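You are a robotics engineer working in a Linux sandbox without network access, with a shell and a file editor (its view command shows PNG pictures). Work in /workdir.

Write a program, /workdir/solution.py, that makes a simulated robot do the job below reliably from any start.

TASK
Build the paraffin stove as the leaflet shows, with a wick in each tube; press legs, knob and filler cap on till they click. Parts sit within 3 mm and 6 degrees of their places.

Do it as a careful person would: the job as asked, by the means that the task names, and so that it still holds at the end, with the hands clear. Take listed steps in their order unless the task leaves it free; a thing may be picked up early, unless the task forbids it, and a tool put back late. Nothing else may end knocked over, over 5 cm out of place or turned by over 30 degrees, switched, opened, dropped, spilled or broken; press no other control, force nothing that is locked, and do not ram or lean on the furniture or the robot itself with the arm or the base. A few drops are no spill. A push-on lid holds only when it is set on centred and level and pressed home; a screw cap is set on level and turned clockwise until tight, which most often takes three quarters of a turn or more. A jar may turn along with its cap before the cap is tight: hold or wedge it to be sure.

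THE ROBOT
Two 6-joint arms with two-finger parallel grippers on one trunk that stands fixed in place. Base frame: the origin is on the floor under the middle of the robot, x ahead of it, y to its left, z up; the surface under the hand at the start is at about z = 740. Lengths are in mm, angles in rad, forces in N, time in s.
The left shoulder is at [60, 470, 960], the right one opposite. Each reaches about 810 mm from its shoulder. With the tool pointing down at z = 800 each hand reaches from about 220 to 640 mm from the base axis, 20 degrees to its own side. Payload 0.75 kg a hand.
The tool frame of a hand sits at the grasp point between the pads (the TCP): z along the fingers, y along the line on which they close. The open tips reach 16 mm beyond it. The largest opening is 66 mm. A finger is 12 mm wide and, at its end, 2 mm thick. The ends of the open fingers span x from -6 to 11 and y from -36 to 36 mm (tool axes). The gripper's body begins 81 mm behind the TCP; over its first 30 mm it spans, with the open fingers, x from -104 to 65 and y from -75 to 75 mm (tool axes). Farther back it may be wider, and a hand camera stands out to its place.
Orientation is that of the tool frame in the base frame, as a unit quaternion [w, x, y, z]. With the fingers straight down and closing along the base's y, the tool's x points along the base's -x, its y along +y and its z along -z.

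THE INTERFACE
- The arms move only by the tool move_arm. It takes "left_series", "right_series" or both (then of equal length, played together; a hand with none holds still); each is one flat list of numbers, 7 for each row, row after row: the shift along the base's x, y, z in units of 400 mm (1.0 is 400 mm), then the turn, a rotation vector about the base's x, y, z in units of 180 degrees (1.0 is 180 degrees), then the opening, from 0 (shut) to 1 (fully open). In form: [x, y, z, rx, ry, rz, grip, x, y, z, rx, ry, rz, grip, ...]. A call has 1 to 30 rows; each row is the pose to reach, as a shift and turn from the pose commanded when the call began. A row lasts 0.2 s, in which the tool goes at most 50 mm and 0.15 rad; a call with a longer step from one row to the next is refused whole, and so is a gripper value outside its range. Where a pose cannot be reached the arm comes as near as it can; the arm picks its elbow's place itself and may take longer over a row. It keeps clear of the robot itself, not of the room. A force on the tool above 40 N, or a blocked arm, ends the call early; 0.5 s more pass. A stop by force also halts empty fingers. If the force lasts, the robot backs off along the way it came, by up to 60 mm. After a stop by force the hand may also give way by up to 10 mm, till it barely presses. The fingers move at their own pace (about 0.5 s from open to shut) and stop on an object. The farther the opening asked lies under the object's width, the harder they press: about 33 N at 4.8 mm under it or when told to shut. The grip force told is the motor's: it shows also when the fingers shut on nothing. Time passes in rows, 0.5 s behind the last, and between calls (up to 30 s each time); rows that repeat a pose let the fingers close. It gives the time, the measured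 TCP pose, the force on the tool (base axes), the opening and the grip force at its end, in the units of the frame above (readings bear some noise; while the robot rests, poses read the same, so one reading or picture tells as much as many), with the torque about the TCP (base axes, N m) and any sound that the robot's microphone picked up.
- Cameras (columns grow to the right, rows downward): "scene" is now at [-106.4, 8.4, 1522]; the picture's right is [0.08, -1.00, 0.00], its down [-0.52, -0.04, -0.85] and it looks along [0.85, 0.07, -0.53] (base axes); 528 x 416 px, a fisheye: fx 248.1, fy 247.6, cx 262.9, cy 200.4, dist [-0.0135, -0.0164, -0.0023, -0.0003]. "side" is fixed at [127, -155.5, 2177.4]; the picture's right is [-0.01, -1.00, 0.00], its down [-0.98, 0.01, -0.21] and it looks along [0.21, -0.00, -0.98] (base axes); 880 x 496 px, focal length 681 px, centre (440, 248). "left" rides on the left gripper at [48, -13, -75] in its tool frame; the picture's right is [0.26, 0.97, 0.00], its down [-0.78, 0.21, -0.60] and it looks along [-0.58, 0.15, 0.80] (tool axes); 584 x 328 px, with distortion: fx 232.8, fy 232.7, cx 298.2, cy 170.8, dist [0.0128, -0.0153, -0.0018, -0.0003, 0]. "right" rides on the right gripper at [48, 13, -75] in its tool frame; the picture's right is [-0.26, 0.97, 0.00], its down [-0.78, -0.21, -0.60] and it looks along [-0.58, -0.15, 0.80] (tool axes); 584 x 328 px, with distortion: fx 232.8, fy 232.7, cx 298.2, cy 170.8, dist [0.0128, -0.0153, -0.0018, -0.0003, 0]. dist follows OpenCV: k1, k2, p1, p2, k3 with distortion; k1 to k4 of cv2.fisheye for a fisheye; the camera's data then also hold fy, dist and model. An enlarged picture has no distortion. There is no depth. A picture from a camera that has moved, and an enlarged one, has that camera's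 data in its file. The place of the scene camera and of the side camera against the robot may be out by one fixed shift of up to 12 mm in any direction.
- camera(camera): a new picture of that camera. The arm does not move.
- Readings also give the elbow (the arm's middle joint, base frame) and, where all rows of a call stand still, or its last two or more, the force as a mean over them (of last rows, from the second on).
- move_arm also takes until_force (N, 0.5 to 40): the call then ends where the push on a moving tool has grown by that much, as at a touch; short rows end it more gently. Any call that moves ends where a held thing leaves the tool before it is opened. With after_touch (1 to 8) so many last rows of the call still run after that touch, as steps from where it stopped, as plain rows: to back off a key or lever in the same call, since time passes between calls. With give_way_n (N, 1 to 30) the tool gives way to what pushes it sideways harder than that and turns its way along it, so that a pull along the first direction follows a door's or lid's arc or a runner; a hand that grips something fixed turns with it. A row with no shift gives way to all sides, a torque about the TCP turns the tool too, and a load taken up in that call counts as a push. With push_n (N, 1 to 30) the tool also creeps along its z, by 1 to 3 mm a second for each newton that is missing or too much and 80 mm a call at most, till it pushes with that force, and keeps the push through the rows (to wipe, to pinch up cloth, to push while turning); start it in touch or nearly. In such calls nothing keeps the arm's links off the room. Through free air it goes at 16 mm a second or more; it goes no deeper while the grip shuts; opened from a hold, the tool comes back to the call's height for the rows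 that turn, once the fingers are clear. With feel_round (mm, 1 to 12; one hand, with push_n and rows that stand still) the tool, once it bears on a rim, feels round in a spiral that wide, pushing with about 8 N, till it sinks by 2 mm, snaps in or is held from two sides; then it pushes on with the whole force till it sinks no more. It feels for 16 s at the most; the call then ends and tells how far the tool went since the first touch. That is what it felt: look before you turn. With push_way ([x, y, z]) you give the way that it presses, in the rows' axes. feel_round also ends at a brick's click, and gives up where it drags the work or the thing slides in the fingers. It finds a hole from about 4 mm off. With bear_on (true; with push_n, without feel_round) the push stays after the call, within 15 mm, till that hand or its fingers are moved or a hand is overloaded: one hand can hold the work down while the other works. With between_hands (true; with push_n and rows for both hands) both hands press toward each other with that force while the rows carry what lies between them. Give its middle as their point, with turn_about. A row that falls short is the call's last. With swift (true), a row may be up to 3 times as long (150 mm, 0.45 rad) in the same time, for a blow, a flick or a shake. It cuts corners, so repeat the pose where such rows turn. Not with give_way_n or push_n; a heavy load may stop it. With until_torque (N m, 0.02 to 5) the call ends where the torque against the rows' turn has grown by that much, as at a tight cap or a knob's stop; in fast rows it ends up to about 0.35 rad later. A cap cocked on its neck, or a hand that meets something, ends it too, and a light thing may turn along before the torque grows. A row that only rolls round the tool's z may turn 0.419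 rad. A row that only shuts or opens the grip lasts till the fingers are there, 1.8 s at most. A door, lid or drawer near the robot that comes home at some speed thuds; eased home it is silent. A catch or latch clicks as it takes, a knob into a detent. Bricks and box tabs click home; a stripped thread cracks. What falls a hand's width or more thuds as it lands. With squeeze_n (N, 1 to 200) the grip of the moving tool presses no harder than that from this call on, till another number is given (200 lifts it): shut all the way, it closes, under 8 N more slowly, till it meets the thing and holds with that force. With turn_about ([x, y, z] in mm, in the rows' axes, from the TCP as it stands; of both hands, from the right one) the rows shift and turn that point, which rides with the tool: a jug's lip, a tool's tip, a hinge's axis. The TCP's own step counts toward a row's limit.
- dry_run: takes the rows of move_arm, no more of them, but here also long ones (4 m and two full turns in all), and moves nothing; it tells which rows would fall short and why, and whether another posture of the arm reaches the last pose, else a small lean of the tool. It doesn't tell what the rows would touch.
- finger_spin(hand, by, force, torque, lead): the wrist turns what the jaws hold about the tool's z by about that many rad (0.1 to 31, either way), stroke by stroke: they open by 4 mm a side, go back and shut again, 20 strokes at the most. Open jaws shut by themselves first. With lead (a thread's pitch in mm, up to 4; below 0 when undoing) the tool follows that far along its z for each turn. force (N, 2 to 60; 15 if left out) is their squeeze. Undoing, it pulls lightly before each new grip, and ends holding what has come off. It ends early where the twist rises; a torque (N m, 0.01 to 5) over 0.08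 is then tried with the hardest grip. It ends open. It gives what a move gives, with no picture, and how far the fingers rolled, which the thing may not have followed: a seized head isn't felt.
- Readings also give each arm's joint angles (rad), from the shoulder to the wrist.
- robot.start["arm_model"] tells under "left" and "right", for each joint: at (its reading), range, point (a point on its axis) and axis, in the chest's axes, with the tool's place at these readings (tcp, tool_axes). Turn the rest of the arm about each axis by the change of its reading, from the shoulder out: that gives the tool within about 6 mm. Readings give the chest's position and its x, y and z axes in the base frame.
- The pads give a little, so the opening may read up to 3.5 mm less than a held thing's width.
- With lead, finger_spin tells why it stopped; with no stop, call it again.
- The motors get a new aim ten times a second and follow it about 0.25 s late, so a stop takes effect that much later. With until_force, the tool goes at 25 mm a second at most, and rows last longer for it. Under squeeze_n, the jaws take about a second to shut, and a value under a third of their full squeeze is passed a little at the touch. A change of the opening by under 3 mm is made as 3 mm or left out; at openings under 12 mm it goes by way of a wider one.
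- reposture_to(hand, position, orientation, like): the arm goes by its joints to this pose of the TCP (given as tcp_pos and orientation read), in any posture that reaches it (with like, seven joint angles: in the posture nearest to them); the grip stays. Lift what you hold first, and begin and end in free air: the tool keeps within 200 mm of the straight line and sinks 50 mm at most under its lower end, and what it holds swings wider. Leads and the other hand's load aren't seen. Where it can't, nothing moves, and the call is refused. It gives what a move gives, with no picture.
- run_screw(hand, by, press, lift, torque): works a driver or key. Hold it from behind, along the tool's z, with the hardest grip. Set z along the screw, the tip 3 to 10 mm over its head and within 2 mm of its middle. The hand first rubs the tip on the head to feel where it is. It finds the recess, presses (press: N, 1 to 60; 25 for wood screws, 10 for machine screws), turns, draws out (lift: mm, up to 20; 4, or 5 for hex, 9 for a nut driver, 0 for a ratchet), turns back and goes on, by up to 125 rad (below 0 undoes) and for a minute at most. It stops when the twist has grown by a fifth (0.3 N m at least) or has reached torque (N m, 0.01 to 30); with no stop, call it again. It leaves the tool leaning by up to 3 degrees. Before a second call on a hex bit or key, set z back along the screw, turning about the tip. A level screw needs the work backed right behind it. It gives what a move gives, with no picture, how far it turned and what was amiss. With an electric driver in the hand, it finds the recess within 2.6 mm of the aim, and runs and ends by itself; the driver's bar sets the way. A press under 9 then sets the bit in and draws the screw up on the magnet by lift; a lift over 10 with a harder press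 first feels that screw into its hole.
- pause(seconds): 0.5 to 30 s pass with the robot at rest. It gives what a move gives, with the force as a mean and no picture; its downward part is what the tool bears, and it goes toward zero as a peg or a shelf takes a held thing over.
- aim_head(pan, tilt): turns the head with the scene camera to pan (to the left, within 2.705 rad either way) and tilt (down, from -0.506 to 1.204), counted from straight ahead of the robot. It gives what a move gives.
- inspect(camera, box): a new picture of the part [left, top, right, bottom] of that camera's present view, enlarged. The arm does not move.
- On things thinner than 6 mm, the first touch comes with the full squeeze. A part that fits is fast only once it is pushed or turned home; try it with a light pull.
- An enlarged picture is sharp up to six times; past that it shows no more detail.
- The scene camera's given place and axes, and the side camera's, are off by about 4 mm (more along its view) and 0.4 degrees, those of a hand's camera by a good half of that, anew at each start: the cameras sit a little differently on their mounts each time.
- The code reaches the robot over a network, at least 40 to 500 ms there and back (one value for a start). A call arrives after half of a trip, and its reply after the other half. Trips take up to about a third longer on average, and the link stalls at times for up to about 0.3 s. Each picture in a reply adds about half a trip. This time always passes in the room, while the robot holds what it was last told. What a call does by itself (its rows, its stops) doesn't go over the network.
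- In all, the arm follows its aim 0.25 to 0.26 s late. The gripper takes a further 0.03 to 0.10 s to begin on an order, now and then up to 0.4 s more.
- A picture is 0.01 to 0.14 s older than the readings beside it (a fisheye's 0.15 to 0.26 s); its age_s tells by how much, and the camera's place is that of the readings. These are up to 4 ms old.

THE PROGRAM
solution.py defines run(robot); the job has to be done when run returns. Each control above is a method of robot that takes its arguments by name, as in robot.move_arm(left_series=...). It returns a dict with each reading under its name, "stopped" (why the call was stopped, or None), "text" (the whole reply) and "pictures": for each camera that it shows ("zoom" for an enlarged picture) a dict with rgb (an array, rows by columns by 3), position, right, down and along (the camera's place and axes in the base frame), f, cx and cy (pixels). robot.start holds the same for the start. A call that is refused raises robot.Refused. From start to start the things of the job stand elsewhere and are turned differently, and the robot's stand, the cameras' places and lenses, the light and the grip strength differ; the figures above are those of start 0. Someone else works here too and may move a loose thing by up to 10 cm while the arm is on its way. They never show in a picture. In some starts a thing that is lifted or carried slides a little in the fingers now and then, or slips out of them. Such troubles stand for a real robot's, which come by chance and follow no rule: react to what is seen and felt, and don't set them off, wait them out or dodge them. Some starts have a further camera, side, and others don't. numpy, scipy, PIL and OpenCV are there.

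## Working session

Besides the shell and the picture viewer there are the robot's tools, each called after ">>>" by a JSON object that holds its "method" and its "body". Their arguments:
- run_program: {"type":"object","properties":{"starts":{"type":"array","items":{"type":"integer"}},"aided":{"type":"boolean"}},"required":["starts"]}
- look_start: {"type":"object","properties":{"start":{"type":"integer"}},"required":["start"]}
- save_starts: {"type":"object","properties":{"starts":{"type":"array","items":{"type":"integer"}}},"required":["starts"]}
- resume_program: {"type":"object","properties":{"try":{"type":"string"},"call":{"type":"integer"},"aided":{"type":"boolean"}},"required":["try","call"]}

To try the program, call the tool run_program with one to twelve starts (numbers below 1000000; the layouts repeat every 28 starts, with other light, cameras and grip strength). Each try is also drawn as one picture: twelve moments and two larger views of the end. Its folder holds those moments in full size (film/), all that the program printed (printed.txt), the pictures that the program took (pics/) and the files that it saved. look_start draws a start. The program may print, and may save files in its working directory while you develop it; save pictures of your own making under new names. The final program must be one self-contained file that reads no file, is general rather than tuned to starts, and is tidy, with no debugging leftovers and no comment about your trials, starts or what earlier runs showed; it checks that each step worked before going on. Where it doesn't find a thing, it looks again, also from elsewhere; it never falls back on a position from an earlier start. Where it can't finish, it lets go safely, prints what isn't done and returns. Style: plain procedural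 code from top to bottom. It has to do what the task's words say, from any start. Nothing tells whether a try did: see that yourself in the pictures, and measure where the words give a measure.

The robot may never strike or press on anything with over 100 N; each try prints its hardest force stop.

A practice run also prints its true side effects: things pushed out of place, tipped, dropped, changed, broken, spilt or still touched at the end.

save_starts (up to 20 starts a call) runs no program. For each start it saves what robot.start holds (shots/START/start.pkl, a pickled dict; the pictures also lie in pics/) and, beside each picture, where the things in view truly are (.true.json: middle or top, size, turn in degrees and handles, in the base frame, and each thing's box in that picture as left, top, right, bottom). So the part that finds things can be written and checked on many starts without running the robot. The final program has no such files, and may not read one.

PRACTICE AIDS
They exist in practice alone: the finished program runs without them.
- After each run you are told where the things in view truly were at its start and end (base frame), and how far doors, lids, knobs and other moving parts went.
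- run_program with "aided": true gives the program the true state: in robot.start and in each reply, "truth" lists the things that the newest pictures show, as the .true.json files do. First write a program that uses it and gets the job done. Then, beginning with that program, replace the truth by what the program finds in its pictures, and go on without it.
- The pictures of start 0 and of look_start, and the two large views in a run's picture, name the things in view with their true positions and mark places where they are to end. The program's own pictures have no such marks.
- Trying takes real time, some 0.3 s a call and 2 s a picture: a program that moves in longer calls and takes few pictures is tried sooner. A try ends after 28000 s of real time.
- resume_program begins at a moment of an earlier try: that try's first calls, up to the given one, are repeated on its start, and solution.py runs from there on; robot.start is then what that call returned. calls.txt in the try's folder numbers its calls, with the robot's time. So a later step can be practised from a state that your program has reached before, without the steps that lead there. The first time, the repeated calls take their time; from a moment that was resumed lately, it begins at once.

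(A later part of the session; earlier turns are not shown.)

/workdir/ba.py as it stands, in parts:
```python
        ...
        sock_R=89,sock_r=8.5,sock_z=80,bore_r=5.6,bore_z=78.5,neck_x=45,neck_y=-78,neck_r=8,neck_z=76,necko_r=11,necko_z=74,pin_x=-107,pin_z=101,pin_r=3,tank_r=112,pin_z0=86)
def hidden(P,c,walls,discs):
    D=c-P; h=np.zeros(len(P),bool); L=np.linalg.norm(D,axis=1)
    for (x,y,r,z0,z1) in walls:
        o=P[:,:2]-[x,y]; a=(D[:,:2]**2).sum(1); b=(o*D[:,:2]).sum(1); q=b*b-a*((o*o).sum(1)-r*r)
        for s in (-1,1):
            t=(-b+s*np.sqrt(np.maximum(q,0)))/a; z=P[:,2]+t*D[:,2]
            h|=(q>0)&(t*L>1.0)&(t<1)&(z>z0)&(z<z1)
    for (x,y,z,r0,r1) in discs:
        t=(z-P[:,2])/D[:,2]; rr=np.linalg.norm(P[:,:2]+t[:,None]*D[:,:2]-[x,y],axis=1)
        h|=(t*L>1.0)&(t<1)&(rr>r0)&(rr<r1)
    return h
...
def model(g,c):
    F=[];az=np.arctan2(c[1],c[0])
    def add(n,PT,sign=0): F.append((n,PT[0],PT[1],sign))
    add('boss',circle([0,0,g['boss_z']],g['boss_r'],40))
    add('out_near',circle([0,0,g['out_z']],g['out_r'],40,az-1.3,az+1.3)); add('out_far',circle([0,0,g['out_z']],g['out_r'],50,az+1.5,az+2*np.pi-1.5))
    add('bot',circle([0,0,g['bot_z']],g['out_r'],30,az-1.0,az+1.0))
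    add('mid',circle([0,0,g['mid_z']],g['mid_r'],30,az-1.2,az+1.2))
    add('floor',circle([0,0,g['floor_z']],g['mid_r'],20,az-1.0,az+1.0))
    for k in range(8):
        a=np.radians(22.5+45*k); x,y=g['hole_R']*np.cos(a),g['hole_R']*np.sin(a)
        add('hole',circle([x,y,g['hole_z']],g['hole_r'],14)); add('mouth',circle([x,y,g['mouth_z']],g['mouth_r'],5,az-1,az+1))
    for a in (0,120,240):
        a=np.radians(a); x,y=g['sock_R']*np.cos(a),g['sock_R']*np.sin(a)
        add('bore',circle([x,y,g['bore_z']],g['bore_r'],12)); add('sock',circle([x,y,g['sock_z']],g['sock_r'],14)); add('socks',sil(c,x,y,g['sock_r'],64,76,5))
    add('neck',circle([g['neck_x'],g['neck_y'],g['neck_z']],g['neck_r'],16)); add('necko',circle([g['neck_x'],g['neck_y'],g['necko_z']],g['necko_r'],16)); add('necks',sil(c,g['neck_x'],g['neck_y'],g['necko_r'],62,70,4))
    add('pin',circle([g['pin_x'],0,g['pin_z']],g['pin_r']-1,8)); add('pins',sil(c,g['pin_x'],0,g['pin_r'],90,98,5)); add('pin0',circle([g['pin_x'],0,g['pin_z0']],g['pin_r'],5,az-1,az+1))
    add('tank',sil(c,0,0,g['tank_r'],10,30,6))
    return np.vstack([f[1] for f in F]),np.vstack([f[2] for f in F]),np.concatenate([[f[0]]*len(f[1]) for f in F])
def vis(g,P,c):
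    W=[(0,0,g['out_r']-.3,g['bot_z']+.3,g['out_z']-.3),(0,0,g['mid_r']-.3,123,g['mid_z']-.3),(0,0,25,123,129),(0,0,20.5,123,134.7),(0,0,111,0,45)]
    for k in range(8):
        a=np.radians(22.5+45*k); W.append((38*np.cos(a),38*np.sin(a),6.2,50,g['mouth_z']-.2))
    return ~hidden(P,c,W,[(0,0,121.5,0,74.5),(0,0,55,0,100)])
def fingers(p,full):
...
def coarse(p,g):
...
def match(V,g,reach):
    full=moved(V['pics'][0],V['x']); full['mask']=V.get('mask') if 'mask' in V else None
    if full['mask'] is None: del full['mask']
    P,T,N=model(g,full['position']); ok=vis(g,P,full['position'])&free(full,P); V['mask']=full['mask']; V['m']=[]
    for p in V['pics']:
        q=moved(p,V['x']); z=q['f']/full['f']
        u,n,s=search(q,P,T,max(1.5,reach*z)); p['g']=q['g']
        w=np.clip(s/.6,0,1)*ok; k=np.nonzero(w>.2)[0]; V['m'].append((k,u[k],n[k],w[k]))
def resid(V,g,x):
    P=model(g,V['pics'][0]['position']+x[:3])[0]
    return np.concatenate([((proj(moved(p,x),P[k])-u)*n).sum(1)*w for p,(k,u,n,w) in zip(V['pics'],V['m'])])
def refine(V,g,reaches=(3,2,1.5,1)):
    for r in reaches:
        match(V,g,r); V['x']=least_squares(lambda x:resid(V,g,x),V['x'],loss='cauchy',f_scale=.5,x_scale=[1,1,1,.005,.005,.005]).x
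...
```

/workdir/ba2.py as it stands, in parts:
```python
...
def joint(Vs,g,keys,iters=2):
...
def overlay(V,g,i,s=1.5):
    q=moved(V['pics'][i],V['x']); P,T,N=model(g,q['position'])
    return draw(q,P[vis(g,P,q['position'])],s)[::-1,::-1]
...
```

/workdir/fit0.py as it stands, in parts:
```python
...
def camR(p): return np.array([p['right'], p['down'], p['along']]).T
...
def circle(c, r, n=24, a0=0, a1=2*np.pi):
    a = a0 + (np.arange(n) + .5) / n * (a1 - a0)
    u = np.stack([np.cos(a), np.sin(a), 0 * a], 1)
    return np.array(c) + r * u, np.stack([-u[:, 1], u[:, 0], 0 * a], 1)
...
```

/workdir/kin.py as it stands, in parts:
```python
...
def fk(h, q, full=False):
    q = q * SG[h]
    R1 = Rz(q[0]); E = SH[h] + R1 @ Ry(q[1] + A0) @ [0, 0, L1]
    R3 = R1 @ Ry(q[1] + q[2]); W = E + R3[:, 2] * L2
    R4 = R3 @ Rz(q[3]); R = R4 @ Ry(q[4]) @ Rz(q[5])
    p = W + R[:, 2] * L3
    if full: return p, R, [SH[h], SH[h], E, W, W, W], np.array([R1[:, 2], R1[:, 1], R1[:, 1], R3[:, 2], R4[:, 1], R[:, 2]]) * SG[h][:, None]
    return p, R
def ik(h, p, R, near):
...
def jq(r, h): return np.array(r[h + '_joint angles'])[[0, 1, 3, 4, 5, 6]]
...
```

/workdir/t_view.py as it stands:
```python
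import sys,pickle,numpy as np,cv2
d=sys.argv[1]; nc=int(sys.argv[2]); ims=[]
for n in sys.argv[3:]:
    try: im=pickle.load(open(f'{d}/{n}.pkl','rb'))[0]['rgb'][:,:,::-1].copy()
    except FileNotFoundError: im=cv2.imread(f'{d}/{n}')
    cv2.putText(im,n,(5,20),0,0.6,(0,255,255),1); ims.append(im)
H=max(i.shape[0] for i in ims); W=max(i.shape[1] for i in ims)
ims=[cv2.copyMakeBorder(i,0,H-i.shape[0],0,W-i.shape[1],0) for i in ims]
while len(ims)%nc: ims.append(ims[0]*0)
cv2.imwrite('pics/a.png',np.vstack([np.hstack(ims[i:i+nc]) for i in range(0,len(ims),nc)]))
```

View /workdir/pics/a.png

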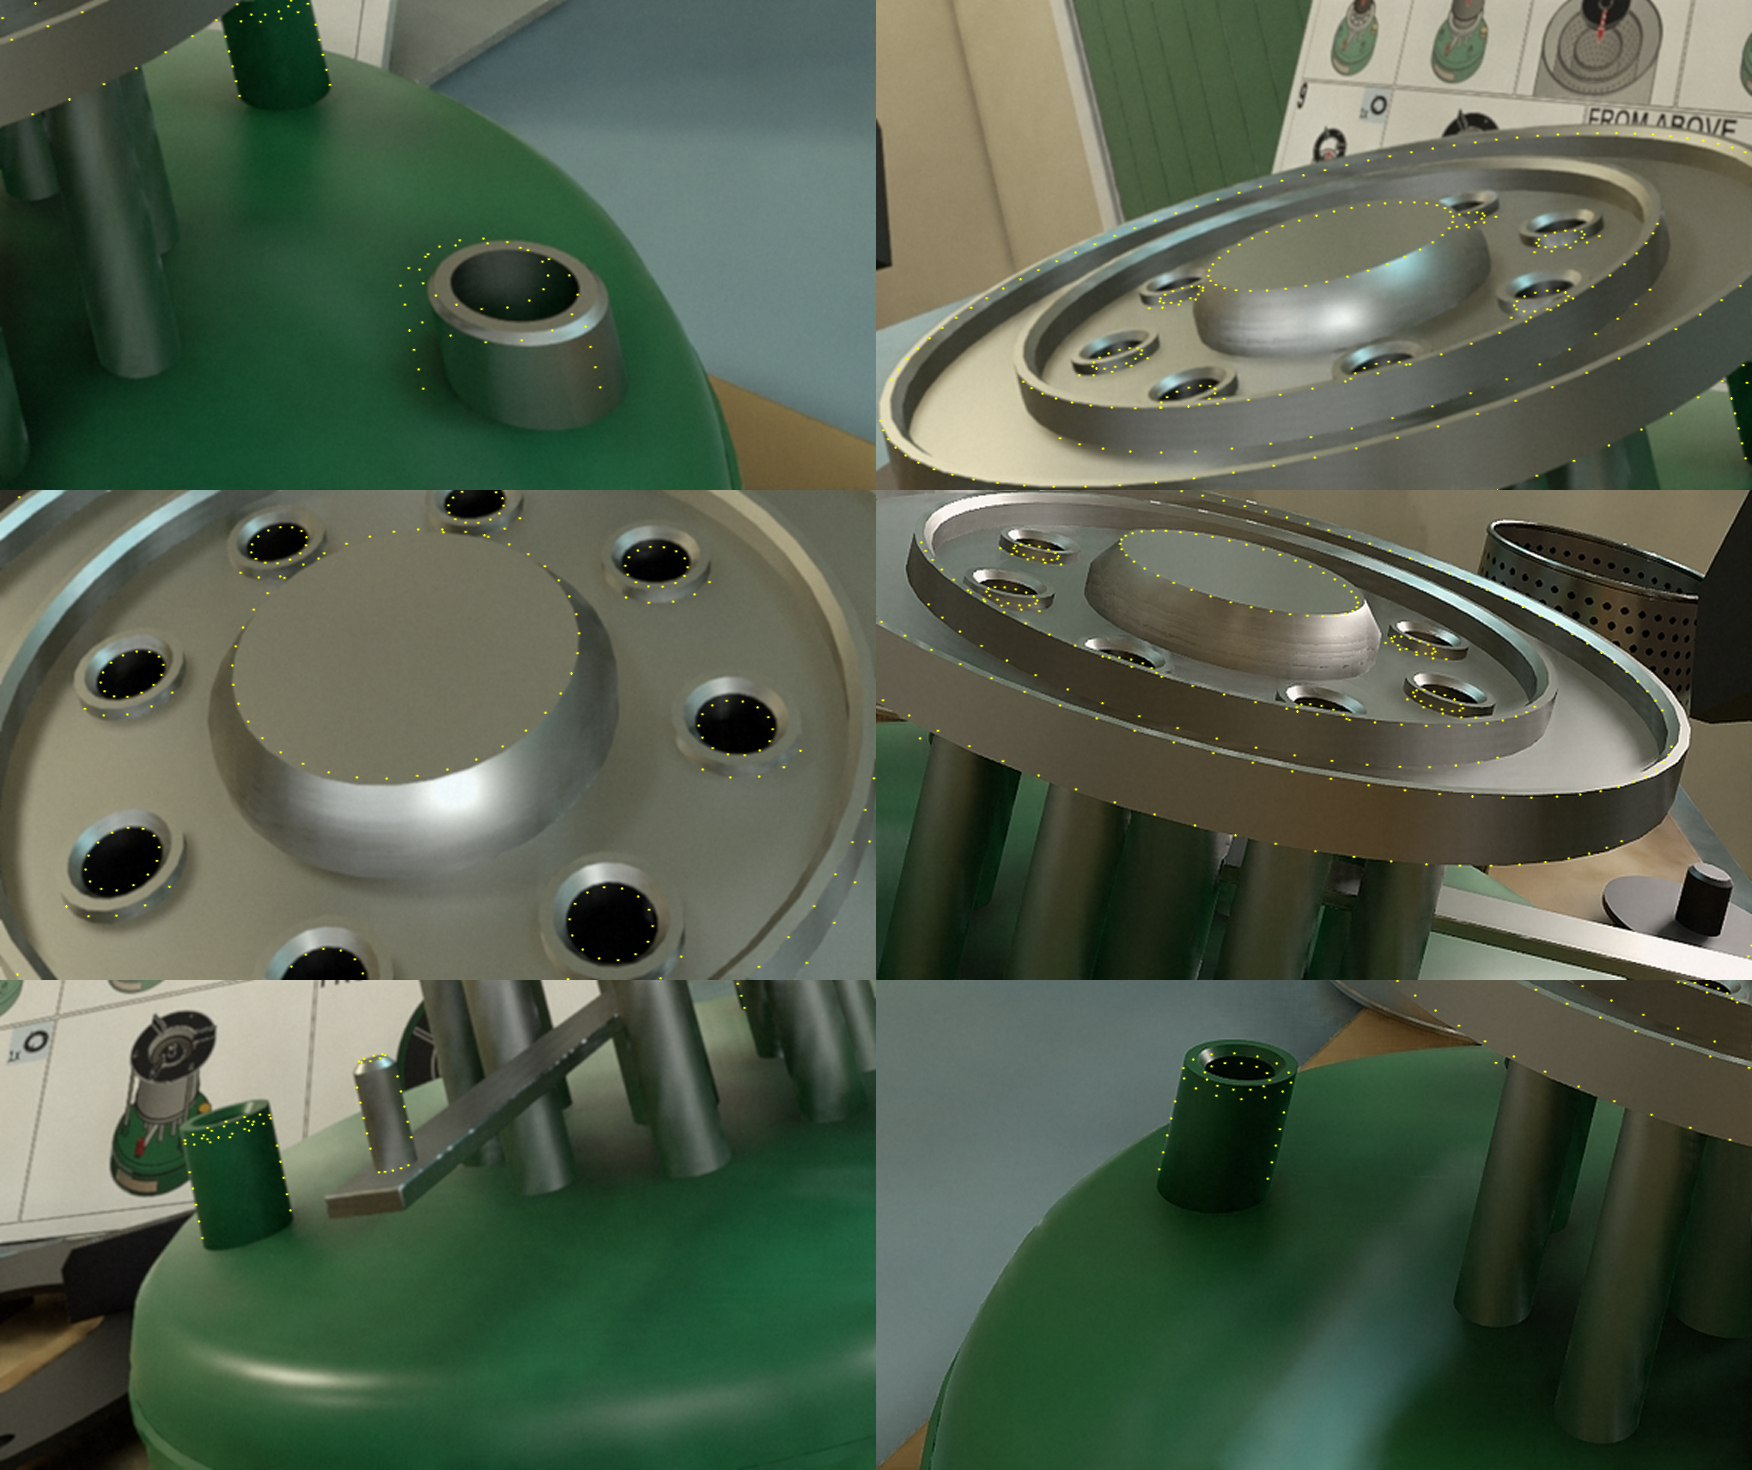

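```bash
cd /workdir; python3 - <<'EOF'
s=open('ba.py').read()
import re
a=s.index('G0=dict'); b=s.index('def hidden')
s=s[:a]+"""G0=dict(boss_r=21,boss_z=135,hole_R=38.5,hole_r=4.4,hole_z=126.8,mouth_r=6.8,mouth_z=128.3,mid_r=53.8,mid_z=131.6,mid_ir=52.5,out_r=74.6,out_z=131.4,out_ir=74,bot_z=122.3,floor_z=126,
        sock_R=88.5,sock_r=8.7,sock_z=83.5,bore_r=5.3,bore_z=82,neck_x=49,neck_y=-77,neck_r=8,neck_z=77,necko_r=11,necko_z=75,pin_x=-107.5,pin_z=101,pin_r=3,tank_r=112,pin_z0=86.7)
"""+s[b:]
s=s.replace("W.append((38*np.cos(a),38*np.sin(a),6.2,50,g['mouth_z']-.2))","W.append((38.5*np.cos(a),38.5*np.sin(a),6.0,50,g['mouth_z']-.2))").replace("(0,0,121.5,0,74.5)","(0,0,123.5,0,74)")
s=s.replace("add('mouth',circle([x,y,g['mouth_z']],g['mouth_r'],5,az-1,az+1))","add('mouth',circle([x,y,g['mouth_z']],g['mouth_r'],12))")
s=s.replace("in (0,120,240):\n        a=np.radians(a); x","in (0,120,240):\n        a=np.radians(a); x").replace("64,76,5","67,79,5")
open('ba.py','w').write(s)
EOF
python3 ba.py > /dev/null; python3 ba2.py
```

```text
{'boss_r': 20.93, 'boss_z': 135.0, 'hole_R': 38.5, 'hole_r': 4.07, 'hole_z': 126.85, 'mouth_r': 5.54, 'mouth_z': 128.66, 'mid_r': 53.9, 'mid_z': 131.79, 'mid_ir': 52.5, 'out_r': 74.35, 'out_z': 131.73, 'out_ir': 74.0, 'bot_z': 122.74, 'floor_z': 125.87, 'sock_R': 87.79, 'sock_r': 8.81, 'sock_z': 83.79, 'bore_r': 5.26, 'bore_z': 82.66, 'neck_x': 48.26, 'neck_y': -76.8, 'neck_r': 7.85, 'neck_z': 76.83, 'necko_r': 10.79, 'necko_z': 74.25, 'pin_x': -107.63, 'pin_z': 101.18, 'pin_r': 2.96, 'tank_r': 111.63, 'pin_z0': 87.19}
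[('neck', 0.4), ('tray', 0.62), ('rear', 0.3), ('pin', 0.56), ('left0', 0.18), ('left1', 0.15), ('left2', 0.24), ('left3', 0.35), ('left4', 0.21), ('left5', 0.2), ('left6', 0.2), ('left7', 0.23), ('left8', 0.43), ('left9', 0.15), ('left10', 0.15), ('left11', 0.34), ('left12', 0.17), ('left13', 0.21), ('left14', 0.19), ('left15', 0.2), ('left16', 0.23), ('left17', 0.25), ('left18', 0.28), ('left19', 0.27), ('left20', 0.22), ('left21', 0.16), ('right0', 0.33), ('right1', 0.34), ('right2', 0.39), ('right3', 0.43), ('right4', 0.44), ('right5', 0.34), ('right6', 0.34), ('right7', 0.44), ('right8', 0.53), ('right9', 0.32), ('right10', 0.34), ('right11', 0.44), ('right12', 0.37), ('right13', 0.41), ('right14', 0.37), ('right15', 0.38), ('right16', 0.35), ('right17', 0.54), ('right18', 0.61), ('right19', 0.4), ('right20', 0.44), ('right21', 0.44)]
```

View /workdir/pics/a.png

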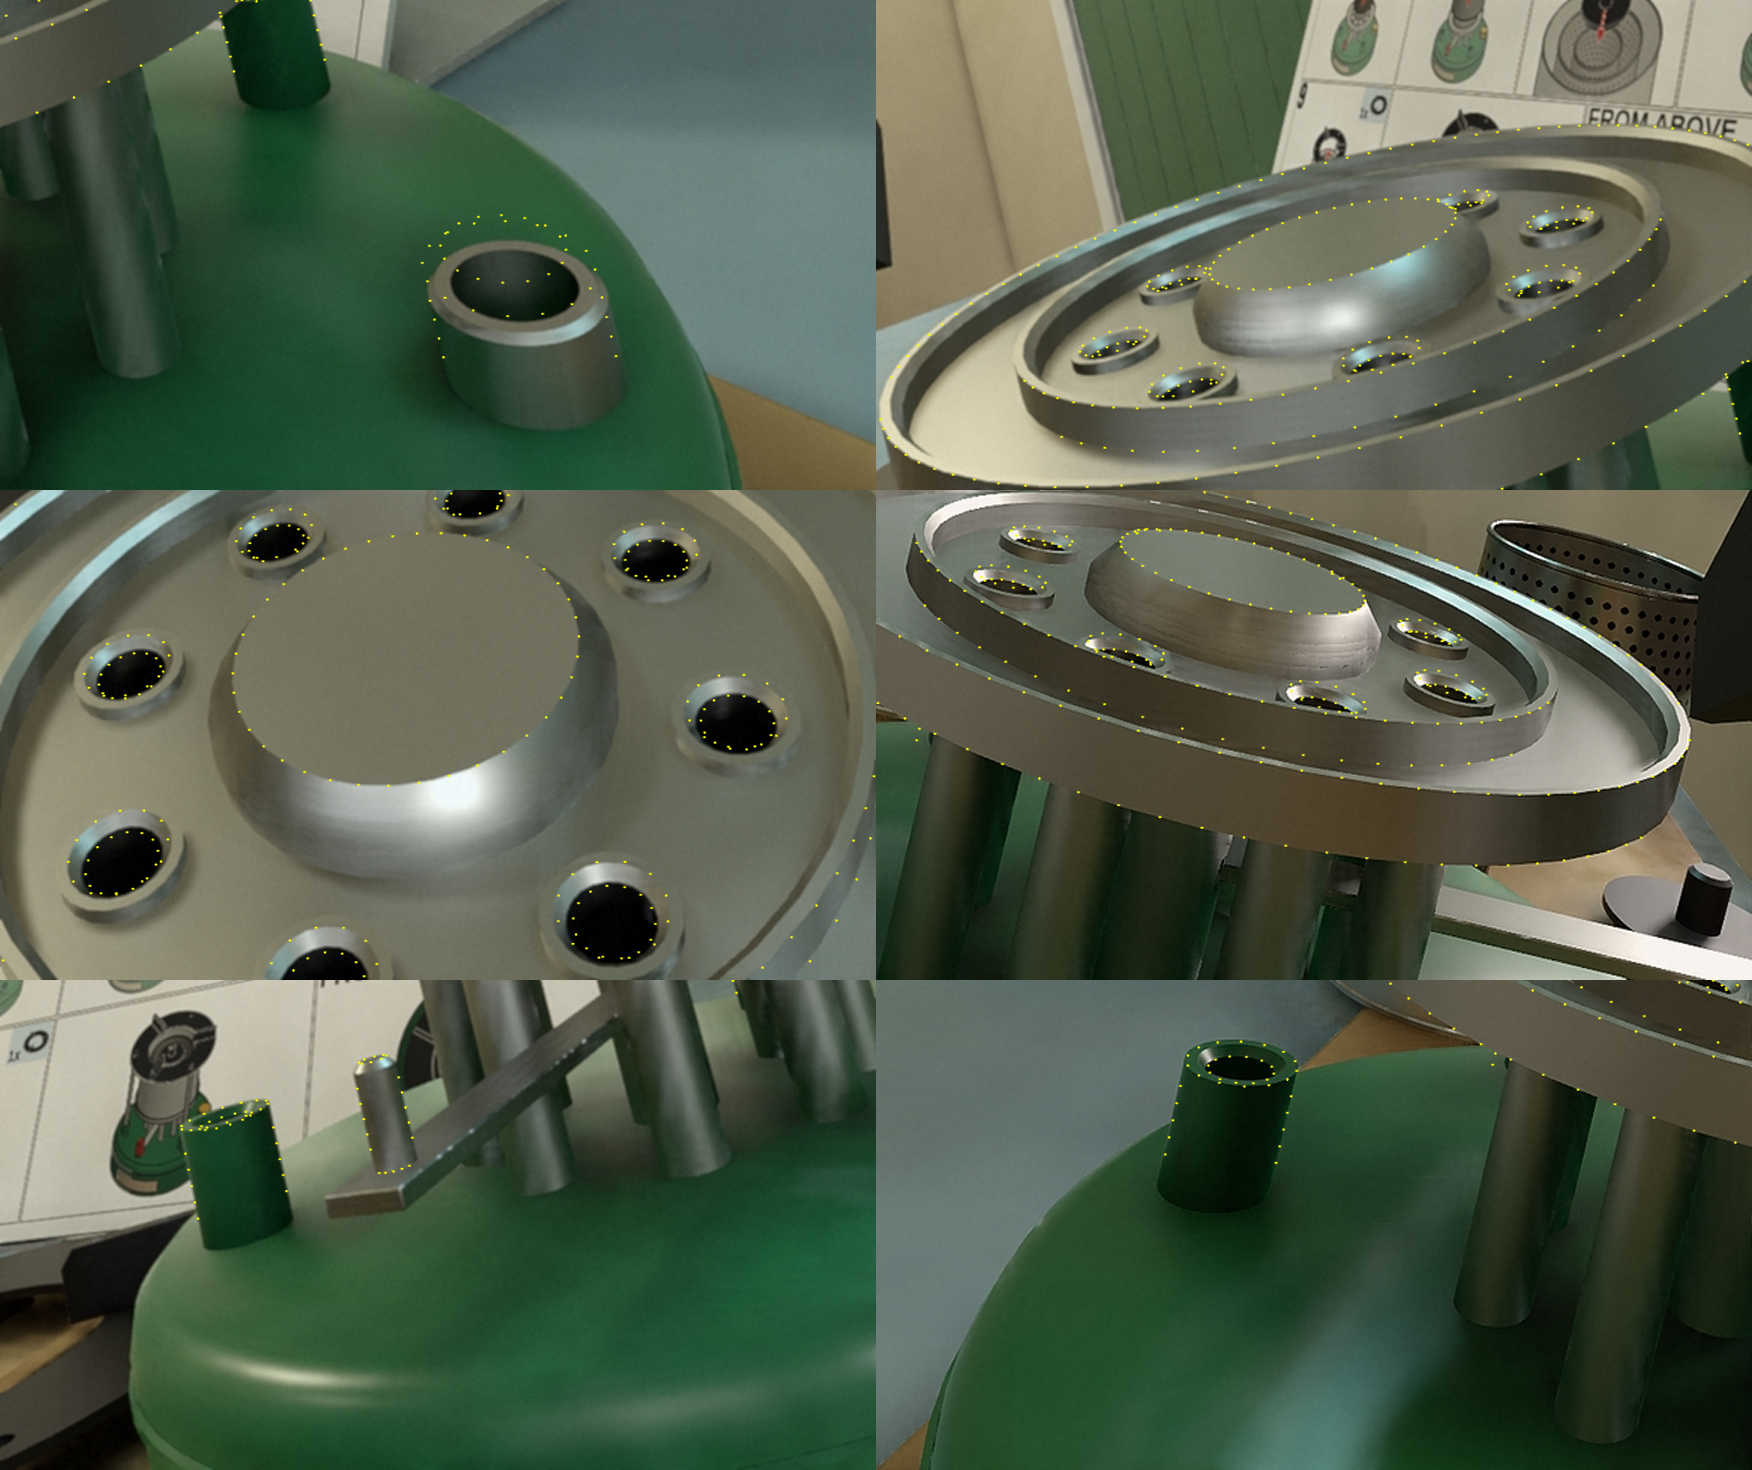

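```bash
cd /workdir; cat > ba3.py <<'EOF'
from ba2 import *
from kin import *
Vs,g=pickle.load(open('Vs2.pkl','rb'))
g.update(neck_z=72.5,necko_z=71,hole_r=4.3,neck_x=48,neck_y=-76)
keys=[k for k in g if k not in ('boss_z','hole_R','mid_ir','out_ir','hole_r')]
for V in Vs[4:]:
    s,x=coarse(V['pics'][0],g); old=V['x']; match(V,g,1); c0=np.log1p((resid(V,g,old)/.3)**2).mean()
    V['x']=x; refine(V,g,(1.5,1,1)); c1=np.log1p((resid(V,g,V['x'])/.3)**2).mean()
    if c0<c1: V['x']=old
for reach in (1.5,1.2,1,.8):
    for V in Vs: match(V,g,reach)
    joint(Vs,g,keys)
print({k:round(float(v),2) for k,v in g.items()})
pickle.dump((Vs,g),open('Vs3.pkl','wb'))
cv2.imwrite('pics/a.png',np.hstack([overlay(Vs[0],g,1,1),overlay(Vs[1],g,4,1)]))
EOF
python3 ba3.py; cat > ba4.py <<'EOF'
from ba2 import *
from kin import *
Vs,g=pickle.load(open('Vs3.pkl','rb'))
O=np.array([483,-20,752.])
def grav(h,q):
    p,R,P,A=fk(h,q,True)
    M=[(1,.8,(P[1]+P[2])/2+ (P[2]-P[1])*.2),(2,.32,P[2]+(P[3]-P[2])*.4),(3,.41,P[2]+(P[3]-P[2])*.83),(4,.115,P[3]+R[:,2]*47),(5,.6,p+R@[-25,0,-95])]
    return np.array([sum(np.cross((c-P[j])/1000,[0,0,-9.81*m])@A[j] for k,m,c in M if k>=j) for j in range(6)])
D={'left':[],'right':[]}
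for V in Vs:
    h='left' if V['name'].startswith('left') or V['name']=='rear' else 'right'
    q=jq(V['read'],h); p,R=fk(h,q); c=V['pics'][0]
    Rc=R.T@camR(c); pc=R.T@(c['position']+O-p)
    r=resid(V,g,V['x']); w=1/(1+(r/.5)**2)
    A=np.array([(resid(V,g,V['x']+1e-4*e)-r)/1e-4 for e in np.eye(6)]).T
    _,_,P,Ax=fk(h,q,True); J=np.array([np.r_[np.cross(a,c['position']+O-pp),a] for pp,a in zip(P,Ax)]).T
    D[h].append(dict(name=V['name'],q=q,x=V['x'],H=A.T@(A*w[:,None]),J=J,tau=grav(h,q),R=R,cp=c['position'],med=np.median(np.abs(r))))
pickle.dump(D,open('D.pkl','wb'))
for h in D:
    for d in D[h]:
        print(d['name'],'q',d['q'],'tau',d['tau'][1:],'dq',np.round(np.degrees(np.linalg.solve(d['J'],d['x'])),1),'toolrot',np.round(np.degrees(d['R'].T@d['x'][3:]),1),round(d['med'],2))
EOF
python3 ba4.py
```

```text
{'boss_r': 20.94, 'boss_z': 135.0, 'hole_R': 38.5, 'hole_r': 4.3, 'hole_z': 126.77, 'mouth_r': 5.44, 'mouth_z': 128.87, 'mid_r': 53.99, 'mid_z': 131.92, 'mid_ir': 52.5, 'out_r': 74.45, 'out_z': 131.91, 'out_ir': 74.0, 'bot_z': 122.92, 'floor_z': 125.99, 'sock_R': 87.89, 'sock_r': 8.84, 'sock_z': 83.92, 'bore_r': 5.21, 'bore_z': 82.71, 'neck_x': 48.64, 'neck_y': -76.2, 'neck_r': 7.75, 'neck_z': 72.0, 'necko_r': 10.67, 'necko_z': 70.51, 'pin_x': -107.83, 'pin_z': 101.88, 'pin_r': 2.95, 'tank_r': 111.76, 'pin_z0': 88.01}
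rear q [ 0.39  0.58  1.39  1.05  1.11 -1.75] tau [ 7.61  3.39 -0.55 -0.11 -0.  ] dq [ 0.4  1.5 -2.5 -3.9  3.4  2.3] toolrot [3.7 2.5 0.5] 0.26
left0 q [ 0.73  0.54  1.07  0.24  1.14 -0.52] tau [ 7.9   3.86 -0.2   0.37  0.  ] dq [ 0.7  1.5 -2.8 -3.8  4.2  1.7] toolrot [-1.2  4.2  0.8] 0.18
left1 q [ 0.87  0.3   1.61 -0.11  0.58  0.17] tau [ 6.66  3.81  0.05  0.52 -0.  ] dq [ 0.4  0.8 -1.1 -3.   3.2  0.6] toolrot [-1.9  2.5  2.2] 0.15
left2 q [ 0.96  0.61  0.73 -0.18  1.51  0.52] tau [ 8.04  3.7   0.19  0.31 -0.  ] dq [ 0.8  3.  -5.2 -3.5  5.5  0.8] toolrot [-4.4  1.1 -0.2] 0.19
left3 q [ 0.69  0.15  1.86  0.65  0.46 -0.84] tau [ 5.73  3.69 -0.19  0.38  0.  ] dq [ 0.3  0.9 -1.1 -3.9  3.   1.5] toolrot [1.3 3.1 2.2] 0.2
left4 q [ 0.98  0.53  1.12 -0.32  1.09  0.7 ] tau [ 7.86  3.84  0.26  0.34 -0.  ] dq [ 0.7  1.5 -2.4 -3.2  3.9  0.7] toolrot [-3.9  0.4  1.2] 0.2
left5 q [ 0.74  0.07  1.75  0.25  0.67 -0.39] tau [ 5.5   3.88 -0.13  0.49  0.  ] dq [ 0.6  0.9 -1.2 -3.8  3.1  1.5] toolrot [-0.7  3.5  1.9] 0.19
left6 q [ 0.67  0.28  1.35  0.3   1.03 -0.59] tau [ 6.68  3.89 -0.23  0.39  0.  ] dq [ 0.6  1.3 -2.  -3.7  3.6  1.5] toolrot [-0.6  4.1  1.1] 0.21
left7 q [ 0.43  0.25  1.63  0.83  0.95 -1.35] tau [ 6.24  3.63 -0.46  0.11  0.  ] dq [ 0.5  1.3 -2.  -4.   3.3  2. ] toolrot [2.4 3.5 1.2] 0.22
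left8 q [ 1.06  0.58  0.76 -0.31  1.54  0.83] tau [ 7.86  3.64  0.3   0.27 -0.  ] dq [ 1.   2.5 -4.  -3.7  4.5  0.6] toolrot [-4.4 -0.6 -0.1] 0.17
left9 q [ 0.84  0.24  1.73  0.02  0.46 -0.02] tau [ 6.29  3.76 -0.01  0.55  0.  ] dq [ 0.3  0.8 -1.1 -2.8  3.2  0.3] toolrot [-0.9  2.9  2.4] 0.15
left10 q [ 1.14  0.2   1.7  -0.68  0.79  1.08] tau [ 6.05  3.7   0.35  0.24 -0.  ] dq [ 0.6  0.9 -0.9 -3.2  2.8  0.7] toolrot [-3.2 -0.6  1.9] 0.17
left11 q [ 1.27  0.23  1.66 -0.87  0.94  1.41] tau [ 6.11  3.62  0.47  0.09 -0.  ] dq [ 0.5  1.  -0.8 -3.3  2.6  0.8] toolrot [-2.8 -2.1  1.6] 0.16
left12 q [ 0.67  0.38  1.52  0.59  0.69 -0.9 ] tau [ 7.05  3.77 -0.28  0.34  0.  ] dq [ 0.5  0.8 -1.4 -4.1  3.2  2. ] toolrot [0.9 3.6 1.8] 0.18
left13 q [ 0.95  0.42  1.34 -0.27  0.87  0.5 ] tau [ 7.35  3.87  0.18  0.42 -0.  ] dq [ 0.7  1.1 -1.6 -3.4  3.5  1. ] toolrot [-3.4  1.3  1.6] 0.18
left14 q [ 0.68  0.47  1.08  0.29  1.2  -0.65] tau [ 7.56  3.84 -0.25  0.35  0.  ] dq [ 0.6  1.6 -2.8 -3.6  4.   1.5] toolrot [-0.5  4.3  0.6] 0.2
left15 q [ 0.61  0.53  0.79  0.33  1.52 -0.79] tau [ 7.64  3.65 -0.3   0.29  0.  ] dq [ 0.5  2.9 -5.  -3.1  5.1  1.6] toolrot [ 0.2  4.4 -0.3] 0.21
left16 q [ 1.14  0.46  1.38 -0.67  0.91 -1.99] tau [7.24 3.57 0.24 0.12 0.  ] dq [ 0.6  1.6 -2.5 -3.1  4.   0.1] toolrot [3.8 1.2 1.9] 0.19
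left17 q [ 1.14  0.37  1.29 -0.5   1.07 -2.25] tau [6.9  3.64 0.2  0.15 0.01] dq [ 0.4  1.4 -2.  -3.1  3.3  0.3] toolrot [3.7 0.5 1.3] 0.18
left18 q [ 1.07  0.24  1.41 -0.36  0.97 -2.52] tau [6.26 3.7  0.14 0.21 0.  ] dq [ 0.8  1.3 -1.4 -4.   2.9  1.2] toolrot [ 3.9 -0.4  1.7] 0.2
left19 q [ 1.1   0.46  1.33 -0.55  0.94 -2.15] tau [7.28 3.6  0.19 0.15 0.  ] dq [ 0.4  1.5 -2.4 -2.8  3.8 -0. ] toolrot [3.6 0.5 1.6] 0.19
left20 q [ 1.24  0.47  1.17 -0.65  1.23 -1.96] tau [7.31 3.61 0.29 0.09 0.01] dq [ 0.4  1.  -1.2 -3.3  2.5  0.4] toolrot [3.2 2.  0.9] 0.19
left21 q [ 1.29  0.4   1.52 -0.96  0.98 -1.63] tau [ 6.84  3.45  0.35 -0.    0.01] dq [ 0.3  1.1 -1.4 -3.   2.8  0.1] toolrot [2.6 2.5 1.6] 0.17
neck q [ 0.51  0.16  2.07  1.4   0.54 -1.82] tau [ 5.35  3.25 -0.31 -0.15 -0.  ] dq [-0.7  0.8 -1.1  0.9  2.4 -0.6] toolrot [-1.5 -1.3  0.4] 0.36
tray q [ 0.81  0.38  1.46  0.05  0.72 -0.09] tau [ 7.13  3.85 -0.03  0.49 -0.  ] dq [-0.8  0.7 -1.1  1.8  2.  -1.5] toolrot [-0.9  1.5  0.5] 0.52
pin q [ 1.36  0.23  2.37  1.04 -0.86 -0.49] tau [4.77 2.27 0.24 0.6  0.  ] dq [-1.5  0.1 -0.6 -0.2  2.6 -0.3] toolrot [-0.   1.9  0.4] 0.47
right0 q [ 0.9   0.39  1.41 -0.28  0.87  0.53] tau [ 7.15  3.82  0.19  0.4  -0.  ] dq [-0.7  0.9 -1.5  1.3  2.1 -1.2] toolrot [0.4 1.8 0.4] 0.33
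right1 q [ 0.65  0.31  1.39  0.27  1.04 -0.57] tau [ 6.78  3.83 -0.21  0.36  0.  ] dq [-0.5  0.9 -1.4  1.2  2.3 -0.9] toolrot [-1.7  0.9  0.1] 0.34
right2 q [ 1.23  0.25  1.58 -0.74  1.06  1.34] tau [ 6.22  3.62  0.47  0.11 -0.  ] dq [-1.3  0.6 -0.9  1.3  1.2 -1.5] toolrot [1.6 1.3 0.2] 0.38
right3 q [ 0.89  0.08  1.55 -0.14  1.05  0.27] tau [ 5.55  3.91  0.11  0.42 -0.  ] dq [-0.5  0.8 -0.4  0.8  1.1 -0.6] toolrot [-0.1  1.6  0.2] 0.46
right4 q [ 0.55  0.04  1.99  0.85  0.54 -1.15] tau [ 5.03  3.63 -0.28  0.23  0.  ] dq [-3.2  1.9 -1.8  6.7  5.6 -8.2] toolrot [-4.2 -0.8 -0.3] 0.42
right5 q [ 0.85  0.3   1.54 -0.15  0.73  0.27] tau [ 6.71  3.84  0.09  0.47 -0.  ] dq [-0.6  0.8 -1.4  1.2  2.2 -1.1] toolrot [0.  1.8 0.4] 0.36
right6 q [ 0.78  0.25  1.62  0.07  0.7  -0.12] tau [ 6.41  3.83 -0.04  0.49 -0.  ] dq [-0.6  0.7 -1.   1.3  1.8 -1.2] toolrot [-0.7  1.4  0.3] 0.31
right7 q [ 0.58  0.42  0.96  0.29  1.48 -0.76] tau [ 7.19  3.7  -0.28  0.28  0.  ] dq [-0.5  1.7 -2.6  1.2  3.  -1. ] toolrot [-2.2  0.7 -0.7] 0.39
right8 q [ 0.77  0.57  0.89  0.05  1.39 -0.15] tau [ 7.98  3.79 -0.05  0.33  0.  ] dq [-0.2  0.7 -1.1  0.5  1.9 -0.4] toolrot [-0.6  1.3 -0.1] 0.38
right9 q [ 0.88  0.32  1.41 -0.17  0.96  0.35] tau [ 6.83  3.86  0.13  0.41 -0.  ] dq [-0.5  1.2 -1.9  0.9  2.7 -0.7] toolrot [0.3 2.1 0.4] 0.38
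right10 q [ 1.08  0.09  1.84 -0.7   0.7   1.06] tau [ 5.42  3.69  0.32  0.26 -0.  ] dq [-1.2  0.7 -0.9  1.6  1.3 -1.6] toolrot [1.3 1.4 0.5] 0.32
right11 q [ 0.9   0.62  0.76 -0.16  1.54  0.56] tau [ 8.06  3.69  0.18  0.27 -0.  ] dq [-0.7  0.7 -1.   1.   1.5 -1.3] toolrot [ 0.1  1.6 -0.6] 0.48
right12 q [ 0.88  0.62  0.94 -0.16  1.31  0.51] tau [ 8.18  3.79  0.17  0.3  -0.  ] dq [-0.7  1.4 -2.4  1.3  2.7 -1.3] toolrot [ 0.   2.  -0.1] 0.34
right13 q [ 0.92  0.24  1.41 -0.21  1.06  0.45] tau [ 6.44  3.87  0.17  0.39 -0.  ] dq [-1.   0.8 -0.9  1.4  1.5 -1.5] toolrot [-0.1  1.8  0.1] 0.45
right14 q [ 0.63  0.62  0.78  0.27  1.5  -0.8 ] tau [ 8.06  3.68 -0.28  0.26  0.  ] dq [-0.5  1.3 -2.1  1.3  2.8 -0.7] toolrot [-2.1  0.4 -0.4] 0.36
right15 q [ 0.72  0.36  1.03  0.1   1.44 -0.27] tau [ 6.97  3.77 -0.1   0.34  0.  ] dq [-0.8  0.7 -0.7  1.4  1.4 -2.7] toolrot [-1.5  1.  -1.8] 0.4
right16 q [0.4  0.05 1.92 1.01 0.83 1.64] tau [ 4.96  3.47 -0.32  0.03 -0.  ] dq [-0.8  1.5 -1.8  0.6  2.6 -0.7] toolrot [ 1.8  0.5 -0. ] 0.35
right17 q [0.4  0.15 1.76 0.92 0.93 1.68] tau [ 5.54  3.5  -0.32  0.04 -0.  ] dq [-0.8  1.6 -1.8  0.9  2.6 -1.1] toolrot [ 1.9  0.6 -0.1] 0.4
right18 q [0.44 0.25 1.4  0.65 1.2  1.93] tau [ 6.21  3.62 -0.28  0.1  -0.  ] dq [-1.   0.6 -0.1  1.7  1.4 -2.1] toolrot [ 1.6  0.8 -0.5] 0.49
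right19 q [0.39 0.01 1.96 1.04 0.82 1.64] tau [ 4.72  3.46 -0.33  0.01 -0.  ] dq [-0.8  1.5 -1.8  0.5  2.6 -0.8] toolrot [ 1.8  0.4 -0.2] 0.41
right20 q [0.55 0.26 1.44 0.53 1.07 2.12] tau [ 6.29  3.63 -0.21  0.13 -0.  ] dq [-1.6  1.6 -1.5  2.4  2.8 -2.4] toolrot [2.6 0.3 0.1] 0.42
right21 q [0.46 0.03 1.79 0.75 0.89 1.98] tau [ 4.99  3.62 -0.27  0.13 -0.  ] dq [-0.8  1.5 -1.8  0.8  2.6 -1.1] toolrot [ 1.9 -0.3 -0.1] 0.46
```

```bash
cd /workdir; cat > ba5.py <<'EOF'
import pickle,numpy as np
from kin import *
np.set_printoptions(precision=2,suppress=True,linewidth=200)
D=pickle.load(open('D.pkl','rb')); O=np.array([483,-20,752.])
def cols(h,d):
    q=d['q'];p,R,P,A=fk(h,q,True); J=d['J']; c=d['cp']+O; r=np.radians(1)
    C={}
    C['off']=(J*r,3)
    C['sag']=(J[:,1:5]*d['tau'][1:5]*r*np.array([1/8,1/4,1/.5,1/.5]),1.5)
    C['mountp']=(np.r_[R,np.zeros((3,3))],2.5); C['mountr']=(np.r_[np.zeros((3,3)),R]*r,.25)
    C['world']=(np.c_[np.r_[np.eye(3),np.zeros((3,3))],np.r_[np.cross([0,0,1],c-O),0,0,1]*r],.5)
    C['len']=(np.array([np.r_[v/np.linalg.norm(v),0,0,0] for v in (P[2]-P[1],P[3]-P[2])]).T,3)
    C['base']=(np.c_[np.r_[np.eye(3),np.zeros((3,3))],np.array([np.r_[np.cross(e,c-P[0]),e]*r*.1 for e in np.eye(3)[:2]]).T],5)
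    C['gain']=(J*r*(q-[.8,.3,1.4,0,1,0]),1)
    C['toolrot']=(np.array([np.r_[np.cross(e,c-p),e]*r for e in R.T]).T,3)
    C['play']=(J[:,[3,4]]*r*np.sign(d['tau'][3:5]),1)
    return C
for h in D:
  ds=[d for d in D[h] if d['name'] not in ('right4',)]
  for use in (['off','mountp','mountr','world'],['off','sag','mountp','mountr','world'],['off','sag','mountp','mountr','world','len'],['off','sag','mountp','mountr','world','base'],['off','sag','mountp','mountr','world','gain'],['off','sag','mountp','mountr','world','toolrot'],['off','sag','mountp','mountr','world','play'],['off','sag','mountp','mountr','world','len','base','gain','toolrot','play']):
    Ms=[];Ws=[]
    for d in ds:
        C=cols(h,d); Ms.append(np.hstack([C[u][0] for u in use])); sig=np.concatenate([[C[u][1]]*C[u][0].shape[1] for u in use])
        Ws.append(np.linalg.inv(np.linalg.inv(d['H'])*1.0+d['J']@d['J'].T*.0005**2))
    H=sum(M.T@W@M for M,W in zip(Ms,Ws))+np.diag(1/sig**2); b=sum(M.T@W@d['x'] for M,W,d in zip(Ms,Ws,ds)); x=np.linalg.solve(H,b)
    E=np.array([d['x']-M@x for M,d in zip(Ms,ds)]); chi=np.array([e@W@e for e,W in zip(E,Ws)])
    Et=np.array([e[:3]+np.cross(e[3:],np.array([0,0,128])-d['cp']) for e,d in zip(E,ds)])
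    print(h,use[4:],'chi',np.median(chi).round(1),chi.mean().round(1),'pos@tank',Et.std(0),'rot',np.degrees(E[:,3:].std(0)))
    k=0;s=''
    for u in use: n=C[u][0].shape[1]; s+=f' {u}{x[k:k+n]}'; k+=n
    print('      ',s)
EOF
python3 ba5.py
```

```text
left [] chi 8.8 11.2 pos@tank [0.41 0.37 0.61] rot [0.17 0.15 0.13]
        off[ 0.41  0.43  0.03 -3.03  2.33  0.88] mountp[ 0.66  0.64 -1.84] mountr[0.16 0.12 0.01] world[ 3.36 -3.86  1.91 -0.22]
left ['world'] chi 8.6 11.4 pos@tank [0.45 0.4  0.54] rot [0.18 0.16 0.13]
        off[ 0.41  0.82  0.03 -3.04  2.34  0.88] sag[-0.34 -0.12 -0.12 -0.05] mountp[ 0.48  0.7  -2.05] mountr[0.17 0.18 0.01] world[ 3.   -3.44  1.69 -0.22]
left ['world', 'len'] chi 9.7 10.5 pos@tank [0.5  0.41 0.54] rot [0.18 0.15 0.12]
        off[ 0.41  0.88  0.44 -3.02  2.39  0.83] sag[-0.51 -0.41 -0.07 -0.06] mountp[0.76 0.42 0.05] mountr[0.11 0.15 0.  ] world[ 0.77 -0.87  0.58 -0.17] len[4.19 1.06]
left ['world', 'base'] chi 2.2 2.8 pos@tank [0.23 0.22 0.38] rot [0.15 0.13 0.11]
        off[ 0.6   0.7   0.66 -2.89  2.45  1.23] sag[-0.11 -0.6  -0.    0.04] mountp[ 1.59  0.17 -3.67] mountr[ 0.09 -0.02 -0.01] world[ 0.06 -0.04  0.   -0.23] base[ 6.17 -4.23  0.11  1.82 -6.37]
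left ['world', 'gain'] chi 9.3 10.8 pos@tank [0.41 0.31 0.53] rot [0.19 0.19 0.15]
        off[ 0.45  2.31 -1.23 -3.03  2.22  0.86] sag[-1.58  0.85  0.41 -0.01] mountp[ 0.11  0.61 -4.14] mountr[0.1  0.19 0.01] world[ 2.31 -2.65  2.01 -0.21] gain[-0.48  0.73  0.14  0.61  0.16 -0.04]
left ['world', 'toolrot'] chi 8.6 11.5 pos@tank [0.45 0.4  0.54] rot [0.18 0.16 0.13]
        off[ 0.41  0.82  0.04 -3.04  2.34  0.44] sag[-0.34 -0.13 -0.12 -0.05] mountp[ 0.73  0.52 -1.86] mountr[ 0.02 -0.01  0.01] world[ 2.99 -3.44  1.67 -0.21] toolrot[ 0.16  0.2  -0.44]
left ['world', 'play'] chi 9.6 11.4 pos@tank [0.43 0.41 0.54] rot [0.18 0.16 0.13]
        off[ 0.41  0.83  0.09 -3.05  2.33  0.88] sag[-0.36 -0.2  -0.16 -0.08] mountp[ 0.5   0.7  -2.06] mountr[0.18 0.19 0.  ] world[ 2.99 -3.43  1.69 -0.22] play[0.03 0.03]
left ['world', 'len', 'base', 'gain', 'toolrot', 'play'] chi 1.4 2.2 pos@tank [0.2  0.19 0.3 ] rot [0.15 0.12 0.1 ]
        off[ 0.6   1.62  0.47 -2.9   2.39  0.62] sag[-1.45 -0.17  0.01 -0.01] mountp[ 1.51  0.02 -4.66] mountr[-0.   -0.02 -0.  ] world[ 0.06 -0.04 -0.01 -0.21] len[0.74 1.39] base[ 5.59 -3.8  -0.85  2.43 -5.74] gain[-0.24  0.53 -0.34  0.15 -0.1   0.03] toolrot[ 0.07  0.01 -0.62] play[ 0.04 -0.02]
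right [] chi 9.3 10.5 pos@tank [0.3  0.37 0.67] rot [0.22 0.24 0.32]
        off[-0.74 -0.01 -0.19  1.12  1.89 -0.49] mountp[-0.98  2.42  2.42] mountr[ 0.1  -0.12 -0.01] world[1.48 1.48 0.02 0.71]
right ['world'] chi 9.0 10.4 pos@tank [0.31 0.38 0.6 ] rot [0.22 0.24 0.32]
        off[-0.74  0.17 -0.24  1.12  1.89 -0.47] sag[-0.18  0.02  0.    0.  ] mountp[-0.99  2.47  2.61] mountr[ 0.11 -0.12 -0.02] world[1.28 1.26 0.2  0.73]
right ['world', 'len'] chi 8.9 10.2 pos@tank [0.31 0.39 0.55] rot [0.23 0.25 0.31]
        off[-0.74  0.36 -0.23  1.13  1.88 -0.45] sag[-0.32 -0.09  0.01  0.02] mountp[-0.86  2.54  2.77] mountr[ 0.12 -0.14 -0.01] world[ 1.21  1.18 -0.23  0.75] len[ 0.61 -0.63]
right ['world', 'base'] chi 6.5 9.1 pos@tank [0.27 0.32 0.62] rot [0.24 0.24 0.32]
        off[-0.46 -0.36 -0.1   1.1   1.92 -0.63] sag[-0.1   0.07 -0.08 -0.08] mountp[-0.5   2.46  1.93] mountr[ 0.11 -0.17 -0.01] world[0.05 0.   0.   0.35] base[ 4.62  0.07  0.45 -1.92  3.73]
right ['world', 'gain'] chi 4.4 8.2 pos@tank [0.2  0.3  0.48] rot [0.23 0.23 0.32]
        off[-0.74 -0.03 -0.11  1.1   1.74 -0.55] sag[ 0.43 -0.26 -0.05 -0.04] mountp[-0.87  2.22  0.86] mountr[ 0.05 -0.13 -0.01] world[1.   0.97 0.1  0.65] gain[-0.49 -0.83 -0.33 -0.02 -0.23 -0.04]
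right ['world', 'toolrot'] chi 9.0 10.4 pos@tank [0.31 0.38 0.6 ] rot [0.22 0.24 0.32]
        off[-0.74  0.17 -0.24  1.12  1.89 -0.24] sag[-0.18  0.02  0.01  0.  ] mountp[-1.03  2.4   2.58] mountr[ 0.05 -0.09 -0.01] world[1.28 1.26 0.21 0.73] toolrot[ 0.07 -0.03 -0.24]
right ['world', 'play'] chi 7.7 10.0 pos@tank [0.34 0.41 0.6 ] rot [0.22 0.24 0.32]
        off[-0.73  0.17 -0.26  1.13  1.91 -0.48] sag[-0.2   0.04  0.03  0.12] mountp[-1.14  2.38  2.91] mountr[ 0.15 -0.11 -0.01] world[1.09 1.05 0.23 0.73] play[-0.   -0.13]
right ['world', 'len', 'base', 'gain', 'toolrot', 'play'] chi 3.1 6.3 pos@tank [0.18 0.25 0.32] rot [0.23 0.24 0.31]
        off[-0.47 -0.36  0.03  1.08  1.98 -0.33] sag[ 0.23 -0.45 -0.1   0.03] mountp[-0.73  2.1  -2.96] mountr[ 0.01 -0.06 -0.01] world[ 0.08  0.04 -0.03  0.31] len[-1.52 -3.87] base[ 8.02  4.16 -3.01 -1.73  3.73] gain[-0.18 -0.45 -0.06 -0.02  0.07 -0.04] toolrot[ 0.1  -0.08 -0.33] play[-0.02 -0.06]
```

```bash
cd /workdir; sed -i 's/    cv2.putText(im,n/    im=im[::-1,::-1].copy() if im.shape[0]==328 else im\n    im=(255*(im\/255.)**0.6).astype(np.uint8)\n    cv2.putText(im,n/' t_view.py; python3 t_view.py runs/009_start11 3 g0 g1 g2 gc0 gc1 gc2 own0; cat > t3.py <<'EOF'
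import pickle,numpy as np
from kin import *
np.set_printoptions(precision=2,suppress=True,linewidth=200)
L=pickle.load(open('runs/007_start0/log.pkl','rb'))[2:55]
h='right'; X=[];Y=[]
for i,(n,kw,r,p,cmd) in enumerate(L):
    if 'left_tcp_pos' not in r: continue
    q=jq(r,h); pp,R=fk(h,q); qc=ik(h,*cmd[h],q); _,_,P,A=fk(h,q,True)
    J=np.array([np.r_[np.cross(a,pp-c)/1000,a] for c,a in zip(P,A)]).T
    X.append(np.r_[qc-q,1]); Y.append(np.r_[r[h+'_wrist_force'],r[h+'_ft_torque']])
X=np.array(X);Y=np.array(Y); M=np.linalg.lstsq(X,Y,rcond=None)[0]; print(M.T); print((Y-X@M).std(0)); print(J.T@M.T); print(np.linalg.inv(J.T))
EOF
python3 t3.py
```

```text
[[ 421.72 -253.7   549.89  285.54 -276.53   10.62    3.41]
 [-101.32 -160.65  421.52   79.73 -127.88    8.63    2.55]
 [ 117.92  139.41  358.2   219.5  -253.55   93.03    4.51]
 [  -7.88    0.27   -0.56  -16.62   39.48    7.38   -0.36]
 [  21.35   -1.87   -1.54   30.22  -59.3     7.85    0.29]
 [   1.73    0.13    0.31    5.63   -0.87    2.53    0.05]]
[1.14 0.85 0.87 0.05 0.07 0.02]
[[-158.48    7.81   13.01  -43.47   26.41    2.97    0.1 ]
 [ -44.12  -61.43 -196.64  -81.46   61.82  -43.88   -1.89]
 [-109.84   39.73 -346.57 -132.74  114.63  -36.27   -2.53]
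 [ -30.42    0.77    2.47   -9.45    4.15    8.47   -0.11]
 [ -39.88   36.08 -156.35  -36.11    6.08   -9.46   -0.74]
 [   1.6    -0.56   -0.95   -2.71   -0.67    3.14   -0.1 ]]
[[-1.48  2.38 -3.48  1.36  1.11 -2.41]
 [ 2.1   1.68 -2.45 -1.97  0.75  3.47]
 [ 0.   -1.49 -1.57 -0.06  3.06  0.07]
 [-0.36 -0.2   0.52  1.66 -0.88 -1.3 ]
 [-0.25  0.29 -0.73  1.13  1.26 -0.88]
 [-0.26  0.   -0.01  1.17  0.02 -2.07]]
```

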